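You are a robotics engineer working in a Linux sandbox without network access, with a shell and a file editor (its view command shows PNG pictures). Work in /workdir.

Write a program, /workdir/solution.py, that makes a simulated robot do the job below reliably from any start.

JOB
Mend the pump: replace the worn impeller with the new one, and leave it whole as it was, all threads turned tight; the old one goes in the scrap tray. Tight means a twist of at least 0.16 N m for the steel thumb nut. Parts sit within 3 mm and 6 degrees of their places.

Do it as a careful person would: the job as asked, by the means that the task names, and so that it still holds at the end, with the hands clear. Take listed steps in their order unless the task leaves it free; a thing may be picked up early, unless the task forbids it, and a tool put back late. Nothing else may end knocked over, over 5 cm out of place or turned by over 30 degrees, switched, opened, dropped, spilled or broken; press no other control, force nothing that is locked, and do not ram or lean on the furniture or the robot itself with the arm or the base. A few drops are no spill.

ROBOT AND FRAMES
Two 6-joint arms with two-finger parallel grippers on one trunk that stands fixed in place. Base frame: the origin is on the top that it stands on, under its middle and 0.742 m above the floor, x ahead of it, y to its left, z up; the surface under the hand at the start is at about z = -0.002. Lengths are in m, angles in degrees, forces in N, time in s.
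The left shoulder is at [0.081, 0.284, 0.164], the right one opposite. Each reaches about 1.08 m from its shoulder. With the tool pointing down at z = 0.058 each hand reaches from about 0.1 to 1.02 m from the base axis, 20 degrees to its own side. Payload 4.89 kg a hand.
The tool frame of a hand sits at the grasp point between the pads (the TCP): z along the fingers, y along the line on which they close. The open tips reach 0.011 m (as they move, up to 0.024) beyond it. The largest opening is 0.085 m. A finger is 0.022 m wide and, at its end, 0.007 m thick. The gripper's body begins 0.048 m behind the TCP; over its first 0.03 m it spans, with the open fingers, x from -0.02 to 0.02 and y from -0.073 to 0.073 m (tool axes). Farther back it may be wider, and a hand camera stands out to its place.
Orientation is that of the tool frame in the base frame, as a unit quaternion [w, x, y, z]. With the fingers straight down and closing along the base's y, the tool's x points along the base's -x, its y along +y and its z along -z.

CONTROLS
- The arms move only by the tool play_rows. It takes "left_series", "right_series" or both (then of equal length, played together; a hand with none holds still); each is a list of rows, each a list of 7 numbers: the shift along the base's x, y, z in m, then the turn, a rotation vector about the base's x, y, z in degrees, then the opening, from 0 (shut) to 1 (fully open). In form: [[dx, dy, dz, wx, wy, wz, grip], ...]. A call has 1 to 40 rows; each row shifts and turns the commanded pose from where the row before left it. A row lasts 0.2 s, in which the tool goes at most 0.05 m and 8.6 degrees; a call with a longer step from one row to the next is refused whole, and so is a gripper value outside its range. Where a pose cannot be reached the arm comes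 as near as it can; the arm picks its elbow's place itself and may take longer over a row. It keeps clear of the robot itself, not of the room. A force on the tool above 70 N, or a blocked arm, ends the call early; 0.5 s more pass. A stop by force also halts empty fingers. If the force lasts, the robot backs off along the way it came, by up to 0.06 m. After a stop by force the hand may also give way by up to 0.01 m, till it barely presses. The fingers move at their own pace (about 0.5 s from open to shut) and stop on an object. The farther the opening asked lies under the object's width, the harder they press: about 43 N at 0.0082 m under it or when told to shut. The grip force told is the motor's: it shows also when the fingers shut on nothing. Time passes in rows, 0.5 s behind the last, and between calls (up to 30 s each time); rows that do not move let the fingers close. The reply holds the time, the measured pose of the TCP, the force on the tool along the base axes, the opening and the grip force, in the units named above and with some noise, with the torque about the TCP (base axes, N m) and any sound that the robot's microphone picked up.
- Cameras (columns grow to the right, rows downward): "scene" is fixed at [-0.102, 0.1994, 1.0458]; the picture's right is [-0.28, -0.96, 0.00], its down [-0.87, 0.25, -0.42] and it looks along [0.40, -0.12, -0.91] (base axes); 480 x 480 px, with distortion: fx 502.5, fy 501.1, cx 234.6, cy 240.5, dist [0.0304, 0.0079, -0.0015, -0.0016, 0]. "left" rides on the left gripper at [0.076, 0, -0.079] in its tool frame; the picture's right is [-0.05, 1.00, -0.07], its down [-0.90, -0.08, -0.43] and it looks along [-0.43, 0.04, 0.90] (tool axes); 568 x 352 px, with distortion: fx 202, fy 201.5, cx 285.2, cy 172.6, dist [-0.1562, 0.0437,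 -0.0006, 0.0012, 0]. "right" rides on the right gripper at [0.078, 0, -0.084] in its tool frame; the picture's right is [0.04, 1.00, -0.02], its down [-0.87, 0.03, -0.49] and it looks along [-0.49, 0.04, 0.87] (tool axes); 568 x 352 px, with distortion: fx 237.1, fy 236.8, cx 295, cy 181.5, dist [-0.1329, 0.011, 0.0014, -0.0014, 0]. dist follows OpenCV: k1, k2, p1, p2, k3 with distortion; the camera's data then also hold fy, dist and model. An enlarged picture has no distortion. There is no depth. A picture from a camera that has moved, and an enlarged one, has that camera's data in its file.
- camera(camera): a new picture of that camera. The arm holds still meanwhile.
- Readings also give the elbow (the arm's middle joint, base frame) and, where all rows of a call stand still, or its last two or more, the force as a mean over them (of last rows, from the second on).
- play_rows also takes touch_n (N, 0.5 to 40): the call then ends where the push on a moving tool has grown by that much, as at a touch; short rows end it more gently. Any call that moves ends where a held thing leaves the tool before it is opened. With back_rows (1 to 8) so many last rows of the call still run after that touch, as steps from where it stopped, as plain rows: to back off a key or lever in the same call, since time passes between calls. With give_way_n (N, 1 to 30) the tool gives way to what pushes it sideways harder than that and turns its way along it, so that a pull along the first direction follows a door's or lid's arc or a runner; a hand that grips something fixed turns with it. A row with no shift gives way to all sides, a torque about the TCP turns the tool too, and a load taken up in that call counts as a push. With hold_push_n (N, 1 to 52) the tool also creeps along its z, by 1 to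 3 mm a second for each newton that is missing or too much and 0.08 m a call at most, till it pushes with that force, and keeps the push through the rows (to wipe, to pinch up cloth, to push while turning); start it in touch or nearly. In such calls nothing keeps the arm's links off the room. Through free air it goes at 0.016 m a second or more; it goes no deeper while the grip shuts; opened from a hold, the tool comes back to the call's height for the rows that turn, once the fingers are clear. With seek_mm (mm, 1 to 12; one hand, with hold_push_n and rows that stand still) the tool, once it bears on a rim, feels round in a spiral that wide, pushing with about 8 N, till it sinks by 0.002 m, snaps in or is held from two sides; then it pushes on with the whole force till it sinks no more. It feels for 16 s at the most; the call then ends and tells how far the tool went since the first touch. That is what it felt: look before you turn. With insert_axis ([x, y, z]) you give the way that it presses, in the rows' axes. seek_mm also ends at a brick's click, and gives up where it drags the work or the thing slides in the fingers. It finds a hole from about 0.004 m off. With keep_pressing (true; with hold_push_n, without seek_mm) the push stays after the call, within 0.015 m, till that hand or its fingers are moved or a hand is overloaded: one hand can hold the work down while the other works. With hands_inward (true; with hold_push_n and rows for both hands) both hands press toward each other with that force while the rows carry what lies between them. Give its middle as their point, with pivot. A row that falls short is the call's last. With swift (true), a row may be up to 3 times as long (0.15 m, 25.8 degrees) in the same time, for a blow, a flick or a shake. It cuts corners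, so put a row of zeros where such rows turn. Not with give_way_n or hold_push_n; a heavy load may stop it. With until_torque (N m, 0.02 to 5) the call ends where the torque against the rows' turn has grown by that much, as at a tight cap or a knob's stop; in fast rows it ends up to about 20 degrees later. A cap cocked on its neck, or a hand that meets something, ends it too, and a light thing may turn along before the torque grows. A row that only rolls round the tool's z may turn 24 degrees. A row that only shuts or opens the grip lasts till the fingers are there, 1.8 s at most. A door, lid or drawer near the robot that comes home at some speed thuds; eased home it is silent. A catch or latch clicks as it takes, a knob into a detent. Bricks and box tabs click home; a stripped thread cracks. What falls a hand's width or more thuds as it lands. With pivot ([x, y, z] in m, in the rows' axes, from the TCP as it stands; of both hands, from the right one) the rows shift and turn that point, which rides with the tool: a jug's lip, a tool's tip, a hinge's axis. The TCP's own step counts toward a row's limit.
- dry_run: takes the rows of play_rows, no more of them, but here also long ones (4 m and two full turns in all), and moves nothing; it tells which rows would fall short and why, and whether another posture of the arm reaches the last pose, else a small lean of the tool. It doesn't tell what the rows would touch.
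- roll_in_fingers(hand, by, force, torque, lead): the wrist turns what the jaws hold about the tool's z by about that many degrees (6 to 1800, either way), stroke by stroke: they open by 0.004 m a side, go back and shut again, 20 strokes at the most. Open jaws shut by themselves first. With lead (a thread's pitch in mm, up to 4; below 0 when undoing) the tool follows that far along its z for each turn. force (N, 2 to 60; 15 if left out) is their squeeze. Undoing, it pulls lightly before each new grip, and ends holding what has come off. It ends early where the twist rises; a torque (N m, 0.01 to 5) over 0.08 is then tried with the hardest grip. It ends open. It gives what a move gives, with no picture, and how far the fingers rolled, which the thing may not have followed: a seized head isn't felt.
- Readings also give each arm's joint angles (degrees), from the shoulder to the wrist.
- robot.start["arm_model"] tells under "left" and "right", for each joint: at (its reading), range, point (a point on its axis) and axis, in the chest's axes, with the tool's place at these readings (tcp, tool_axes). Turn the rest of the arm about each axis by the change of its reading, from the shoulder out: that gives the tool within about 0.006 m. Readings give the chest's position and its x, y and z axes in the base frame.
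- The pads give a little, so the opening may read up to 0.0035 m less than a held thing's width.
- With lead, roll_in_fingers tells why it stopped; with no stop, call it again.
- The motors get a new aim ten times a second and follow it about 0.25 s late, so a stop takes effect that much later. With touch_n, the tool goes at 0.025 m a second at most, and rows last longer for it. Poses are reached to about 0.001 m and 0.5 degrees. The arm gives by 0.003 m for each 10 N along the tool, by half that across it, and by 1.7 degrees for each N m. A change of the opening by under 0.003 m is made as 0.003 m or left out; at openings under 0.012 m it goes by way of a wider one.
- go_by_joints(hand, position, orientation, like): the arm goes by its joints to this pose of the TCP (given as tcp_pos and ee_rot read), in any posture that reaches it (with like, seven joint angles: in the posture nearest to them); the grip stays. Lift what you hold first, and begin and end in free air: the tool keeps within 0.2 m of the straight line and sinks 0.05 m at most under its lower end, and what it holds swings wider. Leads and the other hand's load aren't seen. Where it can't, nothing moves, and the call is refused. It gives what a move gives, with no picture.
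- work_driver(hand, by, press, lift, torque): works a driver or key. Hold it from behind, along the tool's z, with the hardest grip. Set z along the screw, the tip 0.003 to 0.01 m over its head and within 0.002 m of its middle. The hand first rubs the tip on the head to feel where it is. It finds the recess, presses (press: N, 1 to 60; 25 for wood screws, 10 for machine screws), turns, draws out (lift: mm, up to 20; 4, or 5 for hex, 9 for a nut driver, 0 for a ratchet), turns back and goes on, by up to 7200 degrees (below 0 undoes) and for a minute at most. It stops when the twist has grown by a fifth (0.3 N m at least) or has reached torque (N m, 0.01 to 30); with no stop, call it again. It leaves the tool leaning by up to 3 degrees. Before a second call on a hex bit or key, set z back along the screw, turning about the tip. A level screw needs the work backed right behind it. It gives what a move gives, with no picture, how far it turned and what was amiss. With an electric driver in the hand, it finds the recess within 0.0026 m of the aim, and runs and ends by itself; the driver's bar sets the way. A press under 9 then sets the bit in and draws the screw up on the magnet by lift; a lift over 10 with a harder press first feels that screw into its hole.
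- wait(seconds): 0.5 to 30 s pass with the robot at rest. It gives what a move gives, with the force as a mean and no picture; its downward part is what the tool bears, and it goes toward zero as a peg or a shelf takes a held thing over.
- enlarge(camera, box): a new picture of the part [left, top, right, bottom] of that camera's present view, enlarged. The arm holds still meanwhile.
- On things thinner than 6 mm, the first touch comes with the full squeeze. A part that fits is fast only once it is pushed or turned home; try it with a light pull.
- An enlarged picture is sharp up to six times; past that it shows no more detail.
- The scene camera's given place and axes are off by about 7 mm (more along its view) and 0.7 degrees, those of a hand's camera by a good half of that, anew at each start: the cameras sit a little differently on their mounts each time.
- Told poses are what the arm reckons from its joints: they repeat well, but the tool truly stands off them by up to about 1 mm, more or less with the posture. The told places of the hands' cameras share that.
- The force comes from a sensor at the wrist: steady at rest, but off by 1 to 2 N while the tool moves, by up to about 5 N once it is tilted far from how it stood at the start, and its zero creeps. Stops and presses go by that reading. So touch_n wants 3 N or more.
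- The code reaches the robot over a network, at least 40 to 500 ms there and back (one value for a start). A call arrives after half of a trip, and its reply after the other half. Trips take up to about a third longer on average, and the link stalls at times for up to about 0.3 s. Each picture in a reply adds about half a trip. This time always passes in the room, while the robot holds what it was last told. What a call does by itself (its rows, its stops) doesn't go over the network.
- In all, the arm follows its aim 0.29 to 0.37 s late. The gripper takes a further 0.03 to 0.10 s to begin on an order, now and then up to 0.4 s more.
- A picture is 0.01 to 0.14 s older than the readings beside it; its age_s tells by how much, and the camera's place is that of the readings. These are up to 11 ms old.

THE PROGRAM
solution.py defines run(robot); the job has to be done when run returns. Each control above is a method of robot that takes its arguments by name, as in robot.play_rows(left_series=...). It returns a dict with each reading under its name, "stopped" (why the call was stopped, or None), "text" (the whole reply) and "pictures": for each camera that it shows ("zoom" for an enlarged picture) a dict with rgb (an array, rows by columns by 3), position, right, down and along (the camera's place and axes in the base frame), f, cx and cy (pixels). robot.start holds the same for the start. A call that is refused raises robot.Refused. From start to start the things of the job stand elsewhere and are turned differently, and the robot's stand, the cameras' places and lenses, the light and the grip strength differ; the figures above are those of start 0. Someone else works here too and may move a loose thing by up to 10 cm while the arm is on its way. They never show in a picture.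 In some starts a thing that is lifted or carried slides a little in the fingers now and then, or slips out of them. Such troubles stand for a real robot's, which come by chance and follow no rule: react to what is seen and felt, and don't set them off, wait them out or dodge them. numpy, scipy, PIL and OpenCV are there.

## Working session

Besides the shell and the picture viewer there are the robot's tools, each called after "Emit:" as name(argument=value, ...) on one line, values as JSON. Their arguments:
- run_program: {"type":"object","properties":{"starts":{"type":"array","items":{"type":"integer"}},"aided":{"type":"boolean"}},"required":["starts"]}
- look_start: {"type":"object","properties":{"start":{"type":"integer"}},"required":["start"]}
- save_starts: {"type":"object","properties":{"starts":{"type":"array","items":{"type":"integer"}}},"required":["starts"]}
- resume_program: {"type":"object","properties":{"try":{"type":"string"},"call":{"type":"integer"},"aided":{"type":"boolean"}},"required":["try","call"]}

Start 0 reads:
time_s: 0.0
left_tcp_pos: [0.4859, 0.3499, 0.3606]
left_ee_rot: [0.0, 0.0, 1.0, 0.0]
left_force: [0.1, 0.2, -0.1]
left_wrist_torque: [-0.03, 0.01, 0.0]
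left_opening: 0.0852
left_grasp_force: 0.0
left_joint angles: [-8.8, -11.0, 0.0, 97.9, 86.9, 90.0, -8.8]
left_elbow: [-0.0189, 0.4009, 0.5811]
right_tcp_pos: [0.4611, -0.1127, 0.4116]
right_ee_rot: [0.0, 0.0, 1.0, 0.0]
right_force: [-0.2, 0.0, 0.1]
right_wrist_torque: [0.01, -0.03, 0.01]
right_opening: 0.0852
right_grasp_force: 0.1
right_joint angles: [22.1, 0.1, 0.0, 80.5, 80.5, 90.0, 22.1]
right_elbow: [0.0579, -0.4128, 0.5889]
chest position: [-0.0001, -0.0001, 0.164]
chest axes: [[1.0, -0.0002, 0.0], [0.0002, 1.0, 0.0], [0.0, 0.0, 1.0]]
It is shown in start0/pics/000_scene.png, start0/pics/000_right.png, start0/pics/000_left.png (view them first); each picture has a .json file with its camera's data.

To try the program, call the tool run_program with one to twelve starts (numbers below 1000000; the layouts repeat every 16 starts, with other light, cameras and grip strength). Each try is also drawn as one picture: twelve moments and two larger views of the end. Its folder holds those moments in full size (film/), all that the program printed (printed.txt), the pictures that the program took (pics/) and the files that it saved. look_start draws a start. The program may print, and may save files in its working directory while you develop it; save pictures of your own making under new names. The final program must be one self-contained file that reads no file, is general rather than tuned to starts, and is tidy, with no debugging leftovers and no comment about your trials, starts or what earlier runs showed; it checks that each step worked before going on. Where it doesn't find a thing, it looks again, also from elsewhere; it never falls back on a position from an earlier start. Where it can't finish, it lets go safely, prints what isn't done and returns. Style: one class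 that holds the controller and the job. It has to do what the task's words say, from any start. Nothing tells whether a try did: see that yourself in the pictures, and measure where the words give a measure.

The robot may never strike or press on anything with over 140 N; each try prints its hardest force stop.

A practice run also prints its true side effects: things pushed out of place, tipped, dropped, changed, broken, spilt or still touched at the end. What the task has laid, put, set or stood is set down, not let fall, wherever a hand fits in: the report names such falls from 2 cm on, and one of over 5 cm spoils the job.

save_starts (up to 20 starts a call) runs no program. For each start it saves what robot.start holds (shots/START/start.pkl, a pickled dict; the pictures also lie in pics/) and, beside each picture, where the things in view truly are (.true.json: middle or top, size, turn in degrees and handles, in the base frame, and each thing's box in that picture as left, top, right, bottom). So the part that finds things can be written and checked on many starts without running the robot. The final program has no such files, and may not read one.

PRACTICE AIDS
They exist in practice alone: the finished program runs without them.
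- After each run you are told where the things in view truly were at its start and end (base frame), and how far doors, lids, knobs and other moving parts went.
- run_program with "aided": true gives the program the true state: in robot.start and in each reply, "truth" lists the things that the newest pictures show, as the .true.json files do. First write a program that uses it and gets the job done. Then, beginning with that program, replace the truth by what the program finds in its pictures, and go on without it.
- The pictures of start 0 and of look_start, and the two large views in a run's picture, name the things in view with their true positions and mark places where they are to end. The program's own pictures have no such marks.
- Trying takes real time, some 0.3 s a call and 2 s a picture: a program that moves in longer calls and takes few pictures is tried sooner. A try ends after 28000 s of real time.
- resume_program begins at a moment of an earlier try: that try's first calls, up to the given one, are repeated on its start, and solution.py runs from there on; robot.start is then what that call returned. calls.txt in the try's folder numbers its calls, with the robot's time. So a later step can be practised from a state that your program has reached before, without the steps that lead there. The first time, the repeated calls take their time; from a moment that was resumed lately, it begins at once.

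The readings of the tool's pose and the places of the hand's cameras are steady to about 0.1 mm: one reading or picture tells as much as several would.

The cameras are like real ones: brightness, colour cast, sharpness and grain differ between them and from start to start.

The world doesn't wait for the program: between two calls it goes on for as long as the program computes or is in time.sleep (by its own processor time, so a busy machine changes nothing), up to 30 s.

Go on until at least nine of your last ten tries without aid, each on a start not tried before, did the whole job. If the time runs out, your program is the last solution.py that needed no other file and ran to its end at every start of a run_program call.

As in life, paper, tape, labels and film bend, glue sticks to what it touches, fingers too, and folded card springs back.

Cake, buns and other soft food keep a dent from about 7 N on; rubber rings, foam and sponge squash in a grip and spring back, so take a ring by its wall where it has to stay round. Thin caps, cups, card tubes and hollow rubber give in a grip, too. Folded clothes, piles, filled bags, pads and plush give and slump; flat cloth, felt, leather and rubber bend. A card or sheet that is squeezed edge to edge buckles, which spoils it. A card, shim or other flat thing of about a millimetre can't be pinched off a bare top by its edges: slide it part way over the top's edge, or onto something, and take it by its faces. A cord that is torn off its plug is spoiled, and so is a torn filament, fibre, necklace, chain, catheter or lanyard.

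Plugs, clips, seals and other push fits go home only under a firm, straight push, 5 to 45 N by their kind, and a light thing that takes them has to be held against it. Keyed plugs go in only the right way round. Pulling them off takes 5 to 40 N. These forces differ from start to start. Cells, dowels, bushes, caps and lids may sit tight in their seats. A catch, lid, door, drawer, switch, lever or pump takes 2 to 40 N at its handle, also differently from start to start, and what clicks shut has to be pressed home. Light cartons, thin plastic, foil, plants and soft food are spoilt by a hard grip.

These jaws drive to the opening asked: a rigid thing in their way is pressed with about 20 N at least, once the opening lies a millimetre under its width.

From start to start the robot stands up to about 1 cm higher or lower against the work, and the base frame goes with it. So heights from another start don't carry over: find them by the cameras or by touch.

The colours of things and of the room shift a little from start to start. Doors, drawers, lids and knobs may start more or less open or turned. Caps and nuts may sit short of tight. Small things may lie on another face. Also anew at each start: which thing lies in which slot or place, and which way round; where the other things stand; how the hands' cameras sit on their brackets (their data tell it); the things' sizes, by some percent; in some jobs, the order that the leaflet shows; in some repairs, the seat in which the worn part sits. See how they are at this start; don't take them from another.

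```bash
cd /workdir && ls -laR . | head -50 && cat start0/pics/*.json && nproc && free -g && python3 -c "import cv2, scipy, numpy; print(cv2.__version__, scipy.__version__, numpy.__version__)"
```

```text
.:
total 16
drwxr-xr-x  4 agent agent 4096 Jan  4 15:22 .
drwxr-xr-x 22 root  root  4096 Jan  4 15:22 ..
drwxr-xr-x  2 agent agent 4096 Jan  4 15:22 pics
drwxr-xr-x  3 agent agent 4096 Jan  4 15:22 start0

./pics:
total 8
drwxr-xr-x 2 agent agent 4096 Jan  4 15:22 .
drwxr-xr-x 4 agent agent 4096 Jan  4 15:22 ..

./start0:
total 12
drwxr-xr-x 3 agent agent 4096 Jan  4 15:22 .
drwxr-xr-x 4 agent agent 4096 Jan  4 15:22 ..
drwxr-xr-x 2 agent agent 4096 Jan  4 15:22 pics

./start0/pics:
total 864
drwxr-xr-x 2 agent agent   4096 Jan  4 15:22 .
drwxr-xr-x 3 agent agent   4096 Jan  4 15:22 ..
-rw-r--r-- 1 agent agent    271 Jan  1  1970 000_left.json
-rw-r--r-- 1 agent agent 232483 Jan  1  1970 000_left.png
-rw-r--r-- 1 agent agent    274 Jan  1  1970 000_right.json
-rw-r--r-- 1 agent agent 287227 Jan  1  1970 000_right.png
-rw-r--r-- 1 agent agent    278 Jan  1  1970 000_scene.json
-rw-r--r-- 1 agent agent 338485 Jan  1  1970 000_scene.png
{"position": [0.4094, 0.3475, 0.44], "right": [0.054, 0.9964, 0.0661], "down": [0.8992, -0.0773, 0.4307], "along": [0.4343, 0.0361, -0.9], "f": 202.0, "cx": 285.2, "cy": 172.6, "fy": 201.5, "dist": [-0.1562, 0.0437, -0.0006, 0.0012, 0], "model": "radial", "age_s": 0.098}{"position": [0.3824, -0.1115, 0.496], "right": [-0.044, 0.9988, 0.0232], "down": [0.8714, 0.027, 0.4897], "along": [0.4885, 0.0417, -0.8716], "f": 237.1, "cx": 295.0, "cy": 181.5, "fy": 236.8, "dist": [-0.1329, 0.011, 0.0014, -0.0014, 0], "model": "radial", "age_s": 0.129}{"position": [-0.102, 0.1994, 1.0458], "right": [-0.2776, -0.9607, 0.0], "down": [-0.8731, 0.2523, -0.4171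], "along": [0.4007, -0.1158, -0.9088], "f": 502.5, "cx": 234.6, "cy": 240.5, "fy": 501.1, "dist": [0.0304, 0.0079, -0.0015, -0.0016, 0], "model": "radial", "age_s": 0.107}2
               total        used        free      shared  buff/cache   available
Mem:               3           0           3           0           0           3
Swap:              0           0           0
4.12.0 1.16.1 2.3.5
```

View /workdir/start0/pics/000_scene.png

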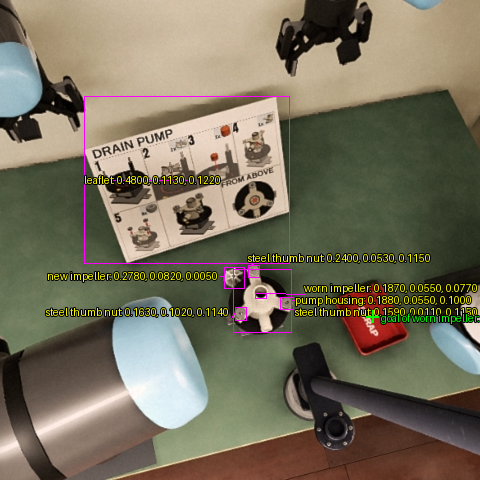

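View /workdir/start0/pics/000_right.png

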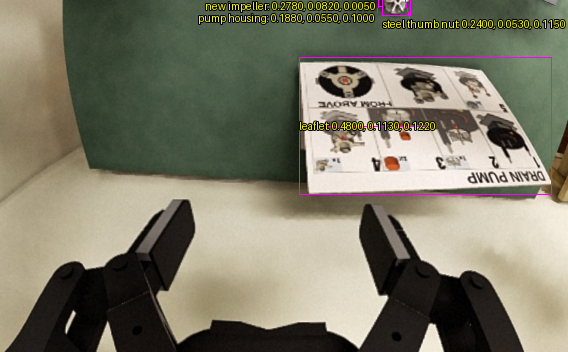

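View /workdir/start0/pics/000_left.png

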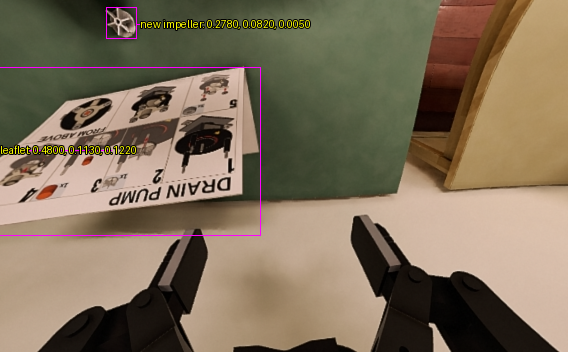

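Emit:
save_starts(starts=[0,1,2,3,4,5,6,7,8,9,10,11,12,13,14,15])

```text
shots/0: start.pkl, pics/000_scene.true.json, pics/000_right.true.json, pics/000_left.true.json
shots/1: start.pkl, pics/000_scene.true.json, pics/000_right.true.json, pics/000_left.true.json
shots/2: start.pkl, pics/000_scene.true.json, pics/000_right.true.json, pics/000_left.true.json
shots/3: start.pkl, pics/000_scene.true.json, pics/000_right.true.json, pics/000_left.true.json
shots/4: start.pkl, pics/000_scene.true.json, pics/000_right.true.json, pics/000_left.true.json
shots/5: start.pkl, pics/000_scene.true.json, pics/000_right.true.json, pics/000_left.true.json
shots/6: start.pkl, pics/000_scene.true.json, pics/000_right.true.json, pics/000_left.true.json
shots/7: start.pkl, pics/000_scene.true.json, pics/000_right.true.json, pics/000_left.true.json
shots/8: start.pkl, pics/000_scene.true.json, pics/000_right.true.json, pics/000_left.true.json
shots/9: start.pkl, pics/000_scene.true.json, pics/000_right.true.json, pics/000_left.true.json
shots/10: start.pkl, pics/000_scene.true.json, pics/000_right.true.json, pics/000_left.true.json
shots/11: start.pkl, pics/000_scene.true.json, pics/000_right.true.json, pics/000_left.true.json
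shots/12: start.pkl, pics/000_scene.true.json, pics/000_right.true.json, pics/000_left.true.json
shots/13: start.pkl, pics/000_scene.true.json, pics/000_right.true.json, pics/000_left.true.json
shots/14: start.pkl, pics/000_scene.true.json, pics/000_right.true.json, pics/000_left.true.json
shots/15: start.pkl, pics/000_scene.true.json, pics/000_right.true.json, pics/000_left.true.json
```

```bash
cd /workdir && ls shots/0 shots/0/pics; cat shots/0/pics/000_scene.true.json; python3 -c "
import pickle
s=pickle.load(open('shots/0/start.pkl','rb'))
for k,v in s.items():
    if k=='pictures':
        for c,p in v.items(): print(c,{a:(b.shape if a=='rgb' else b) for a,b in p.items()})
    else: print(k,repr(v))
"
```

```text
shots/0:
pics
start.pkl

shots/0/pics:
000_left.json
000_left.png
000_left.true.json
000_right.json
000_right.png
000_right.true.json
000_scene.json
000_scene.png
000_scene.true.json
{"time_s": 0.0, "things": [{"name": "new impeller", "centre": [0.278, 0.082, 0.005], "size": [0.043, 0.043, 0.015], "yaw": -20.0, "tilt": 0, "foot_top_z": [-0.002, 0.013], "box": [224, 267, 244, 288]}, {"name": "pump housing", "centre": [0.188, 0.055, 0.1], "size": [0.12, 0.125, 0.071], "yaw": -93.0, "tilt": 0, "foot_top_z": [0.065, 0.135], "box": [233, 269, 291, 332]}, {"name": "steel thumb nut", "centre": [0.24, 0.053, 0.115], "size": [0.023, 0.021, 0.013], "yaw": 50.0, "tilt": 0, "foot_top_z": [0.108, 0.122], "box": [248, 265, 259, 277]}, {"name": "steel thumb nut", "centre": [0.163, 0.102, 0.114], "size": [0.023, 0.021, 0.013], "yaw": -93.0, "tilt": 0, "foot_top_z": [0.107, 0.12], "box": [235, 307, 246, 320]}, {"name": "steel thumb nut", "centre": [0.159, 0.011, 0.115], "size": [0.023, 0.021, 0.013], "yaw": -76.0, "tilt": 0, "foot_top_z": [0.108, 0.121], "box": [280, 297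, 293, 309]}, {"name": "worn impeller", "centre": [0.187, 0.055, 0.077], "size": [0.043, 0.043, 0.015], "yaw": -93.0, "tilt": 0, "foot_top_z": [0.069, 0.085], "box": [255, 293, 266, 298]}, {"name": "scrap", "top": [0.105, -0.167, 0.002], "size": [0.116, 0.096], "yaw": -174.0}, {"name": "leaflet", "centre": [0.48, 0.113, 0.122], "size": [0.393, 0.18, 0.249], "yaw": -86.0, "tilt": 0, "foot_top_z": [-0.002, 0.246], "box": [84, 96, 289, 263]}]}stopped None
text 'time_s: 0.0\nleft_tcp_pos: [0.4859, 0.3499, 0.3606]\nleft_ee_rot: [0.0, 0.0, 1.0, 0.0]\nleft_force: [0.1, 0.2, -0.1]\nleft_wrist_torque: [-0.03, 0.01, 0.0]\nleft_opening: 0.0852\nleft_grasp_force: 0.0\nleft_joint angles: [-8.8, -11.0, 0.0, 97.9, 86.9, 90.0, -8.8]\nleft_elbow: [-0.0189, 0.4009, 0.5811]\nright_tcp_pos: [0.4611, -0.1127, 0.4116]\nright_ee_rot: [0.0, 0.0, 1.0, 0.0]\nright_force: [-0.2, 0.0, 0.1]\nright_wrist_torque: [0.01, -0.03, 0.01]\nright_opening: 0.0852\nright_grasp_force: 0.1\nright_joint angles: [22.1, 0.1, 0.0, 80.5, 80.5, 90.0, 22.1]\nright_elbow: [0.0579, -0.4128, 0.5889]\nchest position: [-0.0001, -0.0001, 0.164]\nchest axes: [[1.0, -0.0002, 0.0], [0.0002, 1.0, 0.0], [0.0, 0.0, 1.0]]'
time_s 0.0
left_tcp_pos [0.4859, 0.3499, 0.3606]
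left_ee_rot [0.0, 0.0, 1.0, 0.0]
left_force [0.1, 0.2, -0.1]
left_wrist_torque [-0.03, 0.01, 0.0]
left_opening 0.0852
left_grasp_force 0.0
left_joint angles [-8.8, -11.0, 0.0, 97.9, 86.9, 90.0, -8.8]
left_elbow [-0.0189, 0.4009, 0.5811]
right_tcp_pos [0.4611, -0.1127, 0.4116]
right_ee_rot [0.0, 0.0, 1.0, 0.0]
right_force [-0.2, 0.0, 0.1]
right_wrist_torque [0.01, -0.03, 0.01]
right_opening 0.0852
right_grasp_force 0.1
right_joint angles [22.1, 0.1, 0.0, 80.5, 80.5, 90.0, 22.1]
right_elbow [0.0579, -0.4128, 0.5889]
chest position [-0.0001, -0.0001, 0.164]
chest axes [[1.0, -0.0002, 0.0], [0.0002, 1.0, 0.0], [0.0, 0.0, 1.0]]
scene {'position': array([-0.102 ,  0.1994,  1.0458]), 'right': array([-0.2776, -0.9607,  0.    ]), 'down': array([-0.8731,  0.2523, -0.4171]), 'along': array([ 0.4007, -0.1158, -0.9088]), 'f': 502.5, 'cx': 234.6, 'cy': 240.5, 'fy': 501.1, 'dist': array([ 0.0304,  0.0079, -0.0015, -0.0016,  0.    ]), 'model': 'radial', 'age_s': 0.107, 'rgb': (480, 480, 3)}
right {'position': array([ 0.3824, -0.1115,  0.496 ]), 'right': array([-0.044 ,  0.9988,  0.0232]), 'down': array([0.8714, 0.027 , 0.4897]), 'along': array([ 0.4885,  0.0417, -0.8716]), 'f': 237.1, 'cx': 295.0, 'cy': 181.5, 'fy': 236.8, 'dist': array([-0.1329,  0.011 ,  0.0014, -0.0014,  0.    ]), 'model': 'radial', 'age_s': 0.129, 'rgb': (352, 568, 3)}
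left {'position': array([0.4094, 0.3475, 0.44  ]), 'right': array([0.054 , 0.9964, 0.0661]), 'down': array([ 0.8992, -0.0773,  0.4307]), 'along': array([ 0.4343,  0.0361, -0.9   ]), 'f': 202.0, 'cx': 285.2, 'cy': 172.6, 'fy': 201.5, 'dist': array([-0.1562,  0.0437, -0.0006,  0.0012,  0.    ]), 'model': 'radial', 'age_s': 0.098, 'rgb': (352, 568, 3)}
arm_model {'left': {'at': [-8.77, -11.01, 0.01, 97.88, 86.85, 89.97, -8.8], 'range': [[-170.0, 170.0], [-95.0, 112.0], [0.0, 0.0], [2.0, 164.0], [-66.0, 273.0], [-170.0, 170.0], [-175.0, 175.0]], 'point': [[0.06, 0.42, 0.0], [0.0811, 0.2836, 0.0], [0.0811, 0.2836, 0.0], [-0.0191, 0.4007, 0.4172], [0.3677, 0.4604, 0.4386], [0.3871, 0.3349, 0.4386], [0.4859, 0.3501, 0.3386]], 'axis': [[0.0, 0.0, -1.0], [-0.1525, 0.9883, 0.0], [0.0, 0.0, 0.0], [-0.1525, 0.9883, 0.0], [0.1525, -0.9883, 0.0], [0.9883, 0.1525, -0.0003], [0.0002, 0.0006, 1.0]], 'slides': [False, False, False, False, False, False, False], 'tcp': [0.4858, 0.35, 0.1965], 'tool_axes': [[-1.0, 0.0004, 0.0002], [0.0004, 1.0, -0.0006], [-0.0002, -0.0006, -1.0]]}, 'right': {'at': [22.07, 0.09, 0.0, 80.47, 80.55, 89.97, 22.09], 'range': [[-170.0, 170.0], [-95.0, 112.0], [0.0, 0.0], [2.0, 164.0], [-66.0, 273.0], [-170.0, 170.0], [-175.0, 175.0]], 'point': [[0.06, -0.42, 0.0], [0.0081, -0.2921, 0.0], [0.0081, -0.2921, 0.0], [0.058, -0.4133, 0.425], [0.4163, -0.268, 0.4894], [0.3686, -0.1503, 0.4894], [0.4612, -0.1127, 0.3894]], 'axis': [[0.0, 0.0, 1.0], [-0.3758, 0.9267, 0.0], [0.0, 0.0, 0.0], [-0.3758, 0.9267, 0.0], [0.3758, -0.9267, 0.0], [-0.9267, -0.3758, 0.0001], [-0.0003, 0.0004, -1.0]], 'slides': [False, False, False, False, False, False, False], 'tcp': [0.4612, -0.1126, 0.2473], 'tool_axes': [[-1.0, 0.0003, 0.0003], [0.0003, 1.0, 0.0004], [-0.0003, 0.0004, -1.0]]}}
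```

```bash
cd /workdir && mkdir -p my && python3 -c "
import pickle,cv2,numpy as np,json
ims=[]
for i in range(16):
    s=pickle.load(open(f'shots/{i}/start.pkl','rb'))
    im=s['pictures']['scene']['rgb'][:,:,::-1].copy()
    cv2.putText(im,str(i),(5,25),0,0.9,(0,255,255),2)
    ims.append(im)
    t=json.load(open(f'shots/{i}/pics/000_scene.true.json'))
    print(i, s['pictures']['scene']['position'], s['left_tcp_pos'], s['right_tcp_pos'])
    for o in (t if isinstance(t,list) else t['things']): print('   ',{k:v for k,v in o.items() if k!='box'})
for j in range(2):
    cv2.imwrite(f'my/scenes{j}.png',np.vstack([np.hstack(ims[8*j+4*r:8*j+4*r+4]) for r in range(2)]))
" | cut -c1-220 | head -70
```

```text
0 [-0.102   0.1994  1.0458] [0.4859, 0.3499, 0.3606] [0.4611, -0.1127, 0.4116]
    {'name': 'new impeller', 'centre': [0.278, 0.082, 0.005], 'size': [0.043, 0.043, 0.015], 'yaw': -20.0, 'tilt': 0, 'foot_top_z': [-0.002, 0.013]}
    {'name': 'pump housing', 'centre': [0.188, 0.055, 0.1], 'size': [0.12, 0.125, 0.071], 'yaw': -93.0, 'tilt': 0, 'foot_top_z': [0.065, 0.135]}
    {'name': 'steel thumb nut', 'centre': [0.24, 0.053, 0.115], 'size': [0.023, 0.021, 0.013], 'yaw': 50.0, 'tilt': 0, 'foot_top_z': [0.108, 0.122]}
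    {'name': 'steel thumb nut', 'centre': [0.163, 0.102, 0.114], 'size': [0.023, 0.021, 0.013], 'yaw': -93.0, 'tilt': 0, 'foot_top_z': [0.107, 0.12]}
    {'name': 'steel thumb nut', 'centre': [0.159, 0.011, 0.115], 'size': [0.023, 0.021, 0.013], 'yaw': -76.0, 'tilt': 0, 'foot_top_z': [0.108, 0.121]}
    {'name': 'worn impeller', 'centre': [0.187, 0.055, 0.077], 'size': [0.043, 0.043, 0.015], 'yaw': -93.0, 'tilt': 0, 'foot_top_z': [0.069, 0.085]}
    {'name': 'scrap', 'top': [0.105, -0.167, 0.002], 'size': [0.116, 0.096], 'yaw': -174.0}
    {'name': 'leaflet', 'centre': [0.48, 0.113, 0.122], 'size': [0.393, 0.18, 0.249], 'yaw': -86.0, 'tilt': 0, 'foot_top_z': [-0.002, 0.246]}
1 [-0.1145  0.0143  1.1131] [0.4534, 0.5422, 0.3181] [0.3851, 0.0507, 0.4044]
    {'name': 'new impeller', 'centre': [0.348, 0.12, 0.004], 'size': [0.044, 0.044, 0.015], 'yaw': 42.0, 'tilt': 0, 'foot_top_z': [-0.003, 0.012]}
    {'name': 'pump housing', 'centre': [0.189, 0.136, 0.1], 'size': [0.121, 0.127, 0.072], 'yaw': -93.0, 'tilt': 0, 'foot_top_z': [0.064, 0.136]}
    {'name': 'shaft cap', 'centre': [0.188, 0.136, 0.092], 'size': [0.015, 0.015, 0.013], 'yaw': -93.0, 'tilt': 0, 'foot_top_z': [0.085, 0.099]}
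    {'name': 'steel thumb nut', 'centre': [0.242, 0.132, 0.114], 'size': [0.023, 0.022, 0.013], 'yaw': -93.0, 'tilt': 0, 'foot_top_z': [0.108, 0.121]}
    {'name': 'steel thumb nut', 'centre': [0.164, 0.184, 0.114], 'size': [0.023, 0.022, 0.013], 'yaw': -93.0, 'tilt': 0, 'foot_top_z': [0.108, 0.121]}
    {'name': 'steel thumb nut', 'centre': [0.159, 0.091, 0.114], 'size': [0.023, 0.022, 0.013], 'yaw': -93.0, 'tilt': 0, 'foot_top_z': [0.108, 0.121]}
    {'name': 'worn impeller', 'centre': [0.188, 0.136, 0.077], 'size': [0.044, 0.044, 0.015], 'yaw': -93.0, 'tilt': 0, 'foot_top_z': [0.069, 0.085]}
    {'name': 'scrap', 'top': [0.055, -0.148, 0.001], 'size': [0.116, 0.096], 'yaw': -54.0}
    {'name': 'leaflet', 'centre': [0.525, 0.164, 0.139], 'size': [0.452, 0.207, 0.285], 'yaw': -96.0, 'tilt': 0, 'foot_top_z': [-0.003, 0.282]}
2 [-0.0063  0.1465  1.0339] [0.5097, 0.2338, 0.3933] [0.5094, -0.2358, 0.3912]
    {'name': 'new impeller', 'centre': [0.306, -0.07, 0.007], 'size': [0.043, 0.043, 0.015], 'yaw': 92.0, 'tilt': 0, 'foot_top_z': [0.0, 0.015]}
    {'name': 'pump housing', 'centre': [0.202, 0.042, 0.1], 'size': [0.118, 0.123, 0.07], 'yaw': -94.0, 'tilt': 0, 'foot_top_z': [0.065, 0.135]}
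    {'name': 'shaft cap', 'centre': [0.202, 0.042, 0.092], 'size': [0.015, 0.015, 0.013], 'yaw': -94.0, 'tilt': 0, 'foot_top_z': [0.085, 0.098]}
    {'name': 'steel thumb nut', 'centre': [0.253, 0.038, 0.115], 'size': [0.022, 0.021, 0.013], 'yaw': 126.0, 'tilt': 0, 'foot_top_z': [0.109, 0.122]}
    {'name': 'steel thumb nut', 'centre': [0.179, 0.089, 0.114], 'size': [0.022, 0.021, 0.013], 'yaw': -94.0, 'tilt': 0, 'foot_top_z': [0.107, 0.12]}
    {'name': 'steel thumb nut', 'centre': [0.172, -0.001, 0.114], 'size': [0.022, 0.021, 0.013], 'yaw': 114.0, 'tilt': 0, 'foot_top_z': [0.108, 0.121]}
    {'name': 'worn impeller', 'centre': [0.202, 0.042, 0.078], 'size': [0.043, 0.043, 0.015], 'yaw': -94.0, 'tilt': 0, 'foot_top_z': [0.07, 0.085]}
    {'name': 'scrap', 'top': [0.138, -0.171, 0.004], 'size': [0.116, 0.096], 'yaw': -97.0}
    {'name': 'leaflet', 'centre': [0.498, -0.001, 0.141], 'size': [0.449, 0.206, 0.283], 'yaw': -92.0, 'tilt': 0, 'foot_top_z': [0.0, 0.283]}
3 [-0.1232 -0.2809  0.9097] [0.4143, 0.4424, 0.3463] [0.5611, 0.0173, 0.3127]
    {'name': 'new impeller', 'centre': [0.022, 0.128, 0.001], 'size': [0.045, 0.045, 0.016], 'yaw': -16.0, 'tilt': 0, 'foot_top_z': [-0.007, 0.009]}
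    {'name': 'pump housing', 'centre': [0.176, 0.151, 0.099], 'size': [0.124, 0.13, 0.074], 'yaw': -87.0, 'tilt': 0, 'foot_top_z': [0.062, 0.136]}
    {'name': 'steel thumb nut', 'centre': [0.23, 0.154, 0.114], 'size': [0.024, 0.022, 0.014], 'yaw': 35.0, 'tilt': 0, 'foot_top_z': [0.107, 0.121]}
    {'name': 'steel thumb nut', 'centre': [0.145, 0.197, 0.114], 'size': [0.024, 0.022, 0.014], 'yaw': 16.0, 'tilt': 0, 'foot_top_z': [0.107, 0.121]}
    {'name': 'steel thumb nut', 'centre': [0.151, 0.102, 0.114], 'size': [0.024, 0.022, 0.014], 'yaw': -87.0, 'tilt': 0, 'foot_top_z': [0.107, 0.12]}
    {'name': 'scrap', 'top': [0.169, -0.069, -0.003], 'size': [0.116, 0.096], 'yaw': 19.0}
    {'name': 'leaflet', 'centre': [0.496, 0.168, 0.132], 'size': [0.44, 0.202, 0.278], 'yaw': -91.0, 'tilt': 0, 'foot_top_z': [-0.007, 0.271]}
4 [-0.3361  0.2562  0.8151] [0.4701, -0.0686, 0.4349] [0.357, -0.5526, 0.3849]
    {'name': 'new impeller', 'centre': [0.219, -0.209, 0.004], 'size': [0.049, 0.049, 0.017], 'yaw': -141.0, 'tilt': 0, 'foot_top_z': [-0.004, 0.013]}
    {'name': 'pump housing', 'centre': [0.174, -0.08, 0.112], 'size': [0.136, 0.143, 0.081], 'yaw': -94.0, 'tilt': 0, 'foot_top_z': [0.071, 0.152]}
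    {'name': 'steel thumb nut', 'centre': [0.233, -0.084, 0.13], 'size': [0.026, 0.024, 0.015], 'yaw': -92.0, 'tilt': 0, 'foot_top_z': [0.122, 0.137]}
    {'name': 'steel thumb nut', 'centre': [0.147, -0.025, 0.129], 'size': [0.026, 0.024, 0.015], 'yaw': -179.0, 'tilt': 0, 'foot_top_z': [0.122, 0.137]}
    {'name': 'steel thumb nut', 'centre': [0.14, -0.129, 0.128], 'size': [0.026, 0.024, 0.015], 'yaw': -94.0, 'tilt': 0, 'foot_top_z': [0.12, 0.135]}
    {'name': 'scrap', 'top': [0.012, -0.21, 0.0], 'size': [0.116, 0.096], 'yaw': -94.0}
    {'name': 'leaflet', 'centre': [0.433, -0.144, 0.121], 'size': [0.398, 0.183, 0.252], 'yaw': -92.0, 'tilt': 0, 'foot_top_z': [-0.004, 0.247]}
5 [-0.0435 -0.0862  1.0312] [0.5078, 0.2395, 0.3783] [0.4512, -0.1475, 0.3995]
    {'name': 'new impeller', 'centre': [0.268, 0.122, 0.002], 'size': [0.046, 0.046, 0.016], 'yaw': -141.0, 'tilt': 0, 'foot_top_z': [-0.006, 0.01]}
    {'name': 'pump housing', 'centre': [0.176, 0.015, 0.101], 'size': [0.126, 0.132, 0.075], 'yaw': -97.0, 'tilt': 0, 'foot_top_z': [0.064, 0.139]}
    {'name': 'shaft cap', 'centre': [0.176, 0.015, 0.092], 'size': [0.016, 0.016, 0.014], 'yaw': -97.0, 'tilt': 0, 'foot_top_z': [0.086, 0.099]}
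    {'name': 'steel thumb nut', 'centre': [0.231, 0.008, 0.116], 'size': [0.024, 0.023, 0.014], 'yaw': -97.0, 'tilt': 0, 'foot_top_z': [0.109, 0.123]}
    {'name': 'steel thumb nut', 'centre': [0.154, 0.066, 0.116], 'size': [0.024, 0.023, 0.014], 'yaw': 86.0, 'tilt': 0, 'foot_top_z': [0.109, 0.123]}
    {'name': 'steel thumb nut', 'centre': [0.143, -0.03, 0.116], 'size': [0.024, 0.023, 0.014], 'yaw': 177.0, 'tilt': 0, 'foot_top_z': [0.11, 0.123]}
    {'name': 'worn impeller', 'centre': [0.176, 0.015, 0.077], 'size': [0.046, 0.046, 0.016], 'yaw': -97.0, 'tilt': 0, 'foot_top_z': [0.069, 0.085]}
    {'name': 'scrap', 'top': [0.181, -0.163, -0.002], 'size': [0.116, 0.096], 'yaw': -67.0}
    {'name': 'leaflet', 'centre': [0.454, -0.1, 0.119], 'size': [0.398, 0.183, 0.251], 'yaw': -97.0, 'tilt': 0, 'foot_top_z': [-0.006, 0.245]}
6 [-0.4002 -0.2395  0.818 ] [0.5483, 0.4585, 0.4057] [0.4722, -0.0513, 0.3899]
    {'name': 'new impeller', 'centre': [0.129, 0.04, 0.004], 'size': [0.043, 0.043, 0.015], 'yaw': -167.0, 'tilt': 0, 'foot_top_z': [-0.004, 0.011]}
    {'name': 'pump housing', 'centre': [0.201, 0.099, 0.097], 'size': [0.118, 0.124, 0.07], 'yaw': -95.0, 'tilt': 0, 'foot_top_z': [0.062, 0.133]}
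    {'name': 'steel thumb nut', 'centre': [0.253, 0.094, 0.112], 'size': [0.022, 0.021, 0.013], 'yaw': 179.0, 'tilt': 0, 'foot_top_z': [0.105, 0.118]}
    {'name': 'steel thumb nut', 'centre': [0.179, 0.147, 0.111], 'size': [0.022, 0.021, 0.013], 'yaw': -95.0, 'tilt': 0, 'foot_top_z': [0.104, 0.118]}
    {'name': 'steel thumb nut', 'centre': [0.171, 0.056, 0.112], 'size': [0.022, 0.021, 0.013], 'yaw': 108.0, 'tilt': 0, 'foot_top_z': [0.105, 0.118]}
    {'name': 'scrap', 'top': [0.105, -0.118, 0.0], 'size': [0.116, 0.096], 'yaw': -1.0}
    {'name': 'leaflet', 'centre': [0.53, 0.129, 0.137], 'size': [0.445, 0.204, 0.281], 'yaw': -105.0, 'tilt': 0, 'foot_top_z': [-0.004, 0.277]}
7 [-0.5923  0.4244  0.8311] [0.4719, -0.0496, 0.428] [0.4126, -0.6005, 0.3316]
    {'name': 'new impeller', 'centre': [0.243, -0.177, 0.004], 'size': [0.048, 0.048, 0.017], 'yaw': -14.0, 'tilt': 0, 'foot_top_z': [-0.004, 0.013]}
    {'name': 'pump housing', 'centre': [0.158, -0.114, 0.109], 'size': [0.132, 0.138, 0.078], 'yaw': -88.0, 'tilt': 0, 'foot_top_z': [0.069, 0.148]}
    {'name': 'steel thumb nut', 'centre': [0.216, -0.111, 0.126], 'size': [0.025, 0.024, 0.015], 'yaw': 170.0, 'tilt': 0, 'foot_top_z': [0.118, 0.133]}
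    {'name': 'steel thumb nut', 'centre': [0.127, -0.065, 0.124], 'size': [0.025, 0.024, 0.015], 'yaw': -88.0, 'tilt': 0, 'foot_top_z': [0.116, 0.131]}
    {'name': 'steel thumb nut', 'centre': [0.131, -0.166, 0.126], 'size': [0.025, 0.024, 0.015], 'yaw': 170.0, 'tilt': 0, 'foot_top_z': [0.118, 0.133]}
    {'name': 'scrap', 'top': [0.281, -0.406, 0.0], 'size': [0.116, 0.096], 'yaw': 23.0}
```

View /workdir/my/scenes0.png

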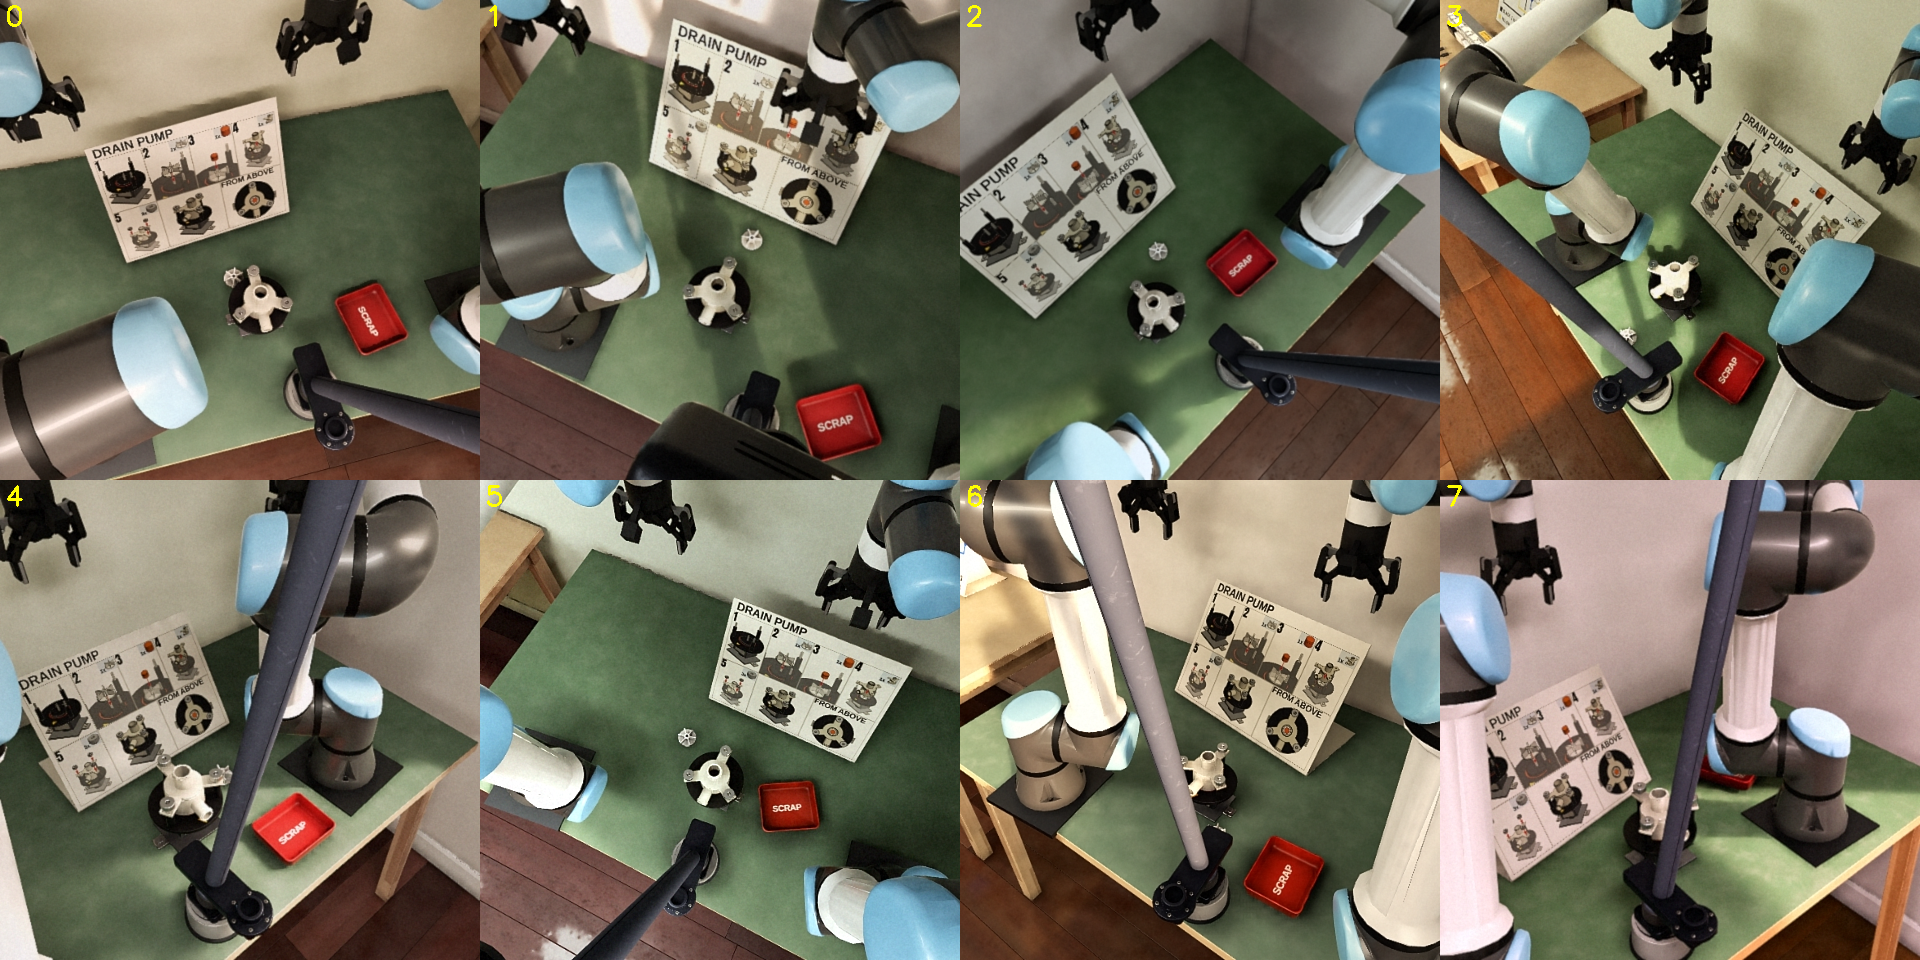

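View /workdir/my/scenes1.png

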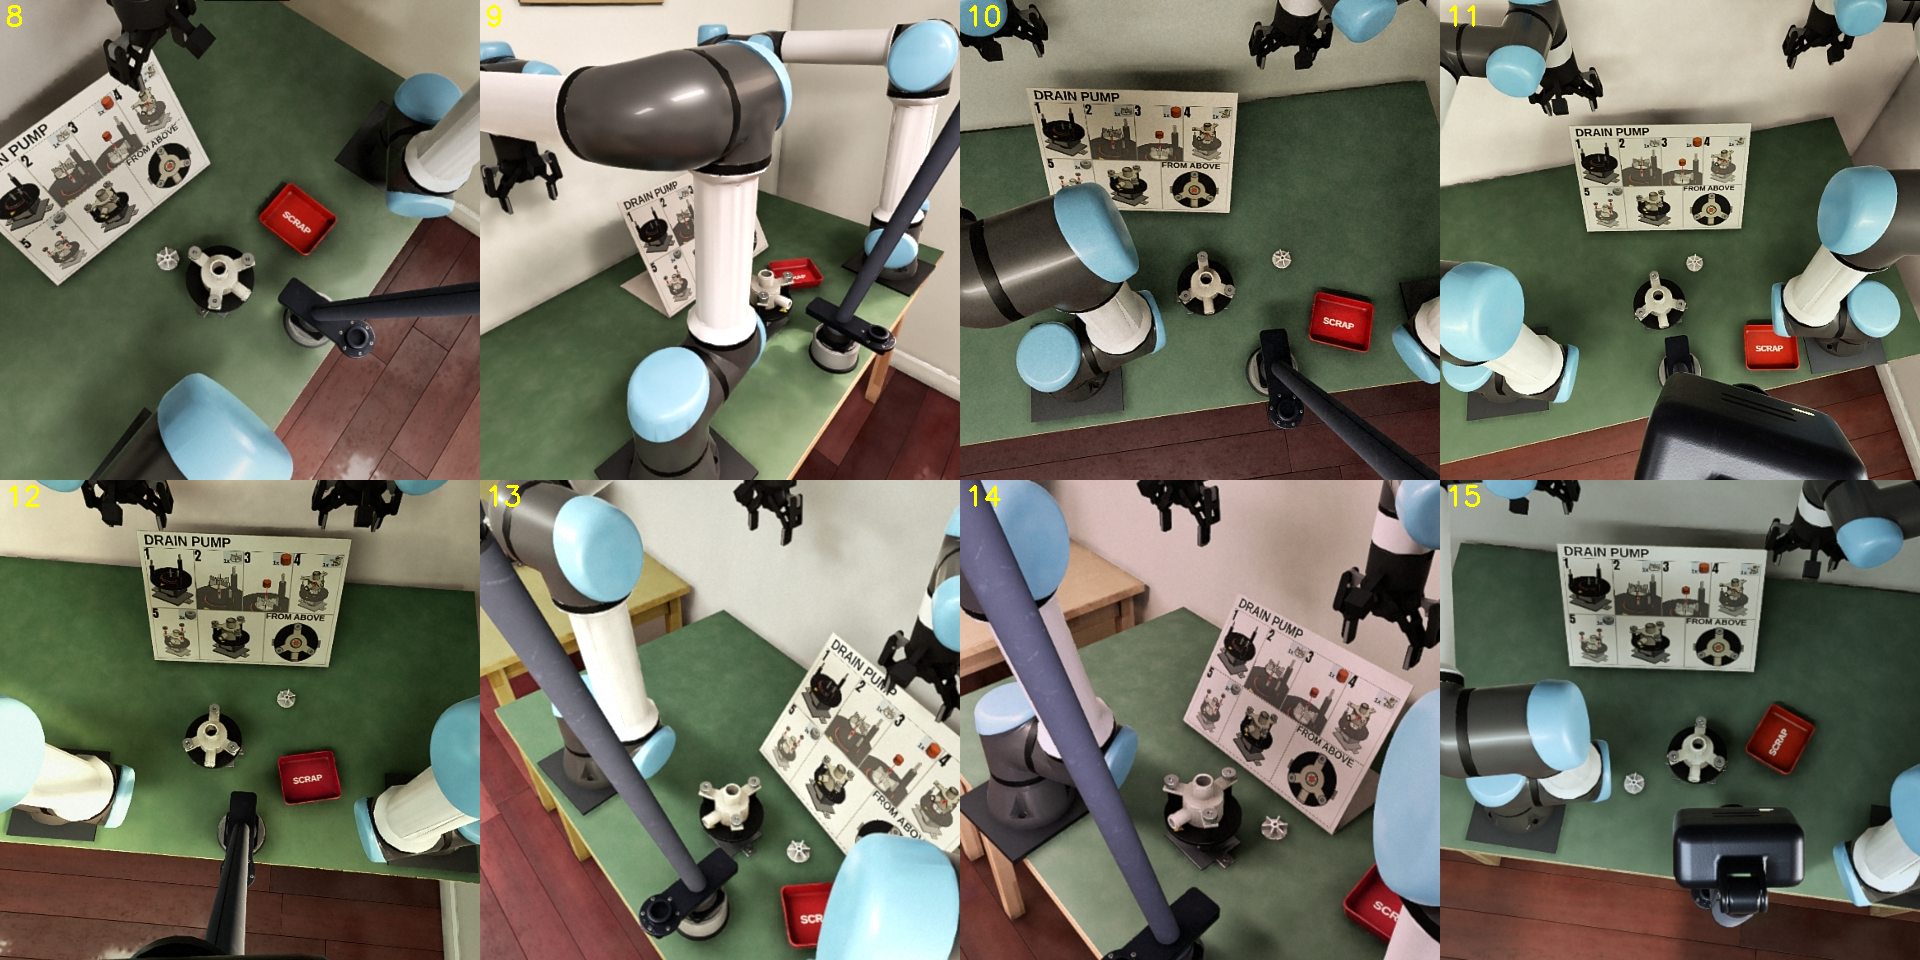

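```bash
cd /workdir && cat > my/tab.py <<'E'
import pickle,cv2,numpy as np,json,sys
for i in map(int,sys.argv[1:]):
    s=pickle.load(open(f'shots/{i}/start.pkl','rb'))
    T={}
    for c in ['scene','left','right']:
        for o in json.load(open(f'shots/{i}/pics/000_{c}.true.json'))['things']: T[o['name']]=o
    f=lambda n:(T[n].get('centre') or T[n].get('top'),T[n]['yaw'],T[n].get('tilt'),T[n]['size'][0]) if n in T else None
    print(i,'P',f('pump housing'),'N',f('new impeller'),'S',f('scrap'),'L',f('leaflet'),[k for k in T if k not in('pump housing','new impeller','scrap','leaflet','steel thumb nut','worn impeller','shaft cap')],s['pictures']['left']['f'],s['pictures']['right']['f'],s['pictures']['scene']['f'])
E
python3 my/tab.py $(seq 0 15)
cat > solution.py <<'E'
import numpy as np, cv2, pickle
def run(robot):
    s=robot.start
    print(s.get('truth'))
    for n,b in enumerate([[84,96,289,263],[90,130,170,210],[140,125,220,205],[180,115,260,195],[220,100,300,180],[105,195,175,265],[155,180,235,260],[215,160,295,240],[220,260,300,340]]):
        r=robot.enlarge(camera='scene',box=b)
        print({k:(v.shape if k=='rgb' else v) for k,v in r['pictures']['zoom'].items()}, r['text'])
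    print(r.keys())
E
```

```text
0 P ([0.188, 0.055, 0.1], -93.0, 0, 0.12) N ([0.278, 0.082, 0.005], -20.0, 0, 0.043) S ([0.105, -0.167, 0.002], -174.0, None, 0.116) L ([0.48, 0.113, 0.122], -86.0, 0, 0.393) [] 202.0 237.1 502.5
1 P ([0.189, 0.136, 0.1], -93.0, 0, 0.121) N ([0.348, 0.12, 0.004], 42.0, 0, 0.044) S ([0.055, -0.148, 0.001], -54.0, None, 0.116) L ([0.525, 0.164, 0.139], -96.0, 0, 0.452) [] 198.9 168.6 569.9
2 P ([0.202, 0.042, 0.1], -94.0, 0, 0.118) N ([0.306, -0.07, 0.007], 92.0, 0, 0.043) S ([0.138, -0.171, 0.004], -97.0, None, 0.116) L ([0.498, -0.001, 0.141], -92.0, 0, 0.449) [] 287.0 199.7 462.9
3 P ([0.176, 0.151, 0.099], -87.0, 0, 0.124) N ([0.022, 0.128, 0.001], -16.0, 0, 0.045) S ([0.169, -0.069, -0.003], 19.0, None, 0.116) L ([0.496, 0.168, 0.132], -91.0, 0, 0.44) [] 187.8 198.3 416.4
4 P ([0.174, -0.08, 0.112], -94.0, 0, 0.136) N ([0.219, -0.209, 0.004], -141.0, 0, 0.049) S ([0.012, -0.21, 0.0], -94.0, None, 0.116) L ([0.433, -0.144, 0.121], -92.0, 0, 0.398) [] 169.0 188.2 491.6
5 P ([0.176, 0.015, 0.101], -97.0, 0, 0.126) N ([0.268, 0.122, 0.002], -141.0, 0, 0.046) S ([0.181, -0.163, -0.002], -67.0, None, 0.116) L ([0.454, -0.1, 0.119], -97.0, 0, 0.398) [] 186.6 185.4 436.6
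6 P ([0.201, 0.099, 0.097], -95.0, 0, 0.118) N ([0.129, 0.04, 0.004], -167.0, 0, 0.043) S ([0.105, -0.118, 0.0], -1.0, None, 0.116) L ([0.53, 0.129, 0.137], -105.0, 0, 0.445) [] 184.3 201.4 493.6
7 P ([0.158, -0.114, 0.109], -88.0, 0, 0.132) N ([0.243, -0.177, 0.004], -14.0, 0, 0.048) S ([0.281, -0.406, 0.0], 23.0, None, 0.116) L ([0.412, -0.034, 0.121], -76.0, 0, 0.395) ['scrap tray'] 192.0 163.7 635.0
8 P ([0.186, 0.051, 0.108], -90.0, 0, 0.127) N ([0.308, 0.072, 0.008], -43.0, 0, 0.046) S ([0.141, -0.153, 0.004], 177.0, None, 0.116) L ([0.502, 0.03, 0.129], -101.0, 0, 0.409) [] 194.5 203.9 514.7
9 P ([0.182, 0.03, 0.105], -87.0, 0, 0.132) N None S ([0.228, -0.176, -0.004], -125.0, None, 0.116) L ([0.473, -0.03, 0.132], -86.0, 0, 0.442) [] 192.2 201.8 394.4
10 P ([0.188, 0.122, 0.093], -89.0, 0, 0.119) N ([0.247, -0.066, -0.001], -55.0, 0, 0.043) S ([0.084, -0.166, -0.005], -110.0, None, 0.116) L ([0.502, 0.235, 0.125], -98.0, 0, 0.423) [] 220.8 178.9 501.9
11 P ([0.166, 0.029, 0.1], -85.0, 0, 0.124) N ([0.281, -0.077, 0.003], 47.0, 0, 0.045) S ([0.031, -0.231, -0.001], -97.0, None, 0.116) L ([0.486, -0.018, 0.13], -96.0, 0, 0.429) [] 266.0 197.1 437.4
12 P ([0.19, 0.078, 0.099], -90.0, 0, 0.123) N ([0.326, -0.085, 0.002], 108.0, 0, 0.044) S ([0.131, -0.143, -0.002], -78.0, None, 0.116) L ([0.512, 0.037, 0.133], -88.0, 0, 0.439) [] 195.1 295.7 433.3
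13 P ([0.161, 0.084, 0.098], -95.0, 0, 0.123) N ([0.224, -0.044, 0.001], 139.0, 0, 0.045) S ([0.149, -0.159, -0.003], -38.0, None, 0.116) L ([0.409, -0.047, 0.136], -103.0, 0, 0.453) ['scrap tray'] 208.8 261.7 514.8
14 P ([0.21, 0.136, 0.097], -96.0, 0, 0.124) N ([0.312, 0.061, -0.001], -102.0, 0, 0.045) S ([0.304, -0.176, -0.005], -88.0, None, 0.116) L ([0.483, 0.173, 0.118], -96.0, 0, 0.403) ['scrap tray'] 198.9 185.7 619.0
15 P ([0.196, 0.061, 0.1], -89.0, 0, 0.121) N ([0.129, 0.187, 0.005], -61.0, 0, 0.044) S ([0.269, -0.113, 0.001], -23.0, None, 0.116) L ([0.502, 0.182, 0.131], -83.0, 0, 0.424) [] 194.5 193.9 667.4
```

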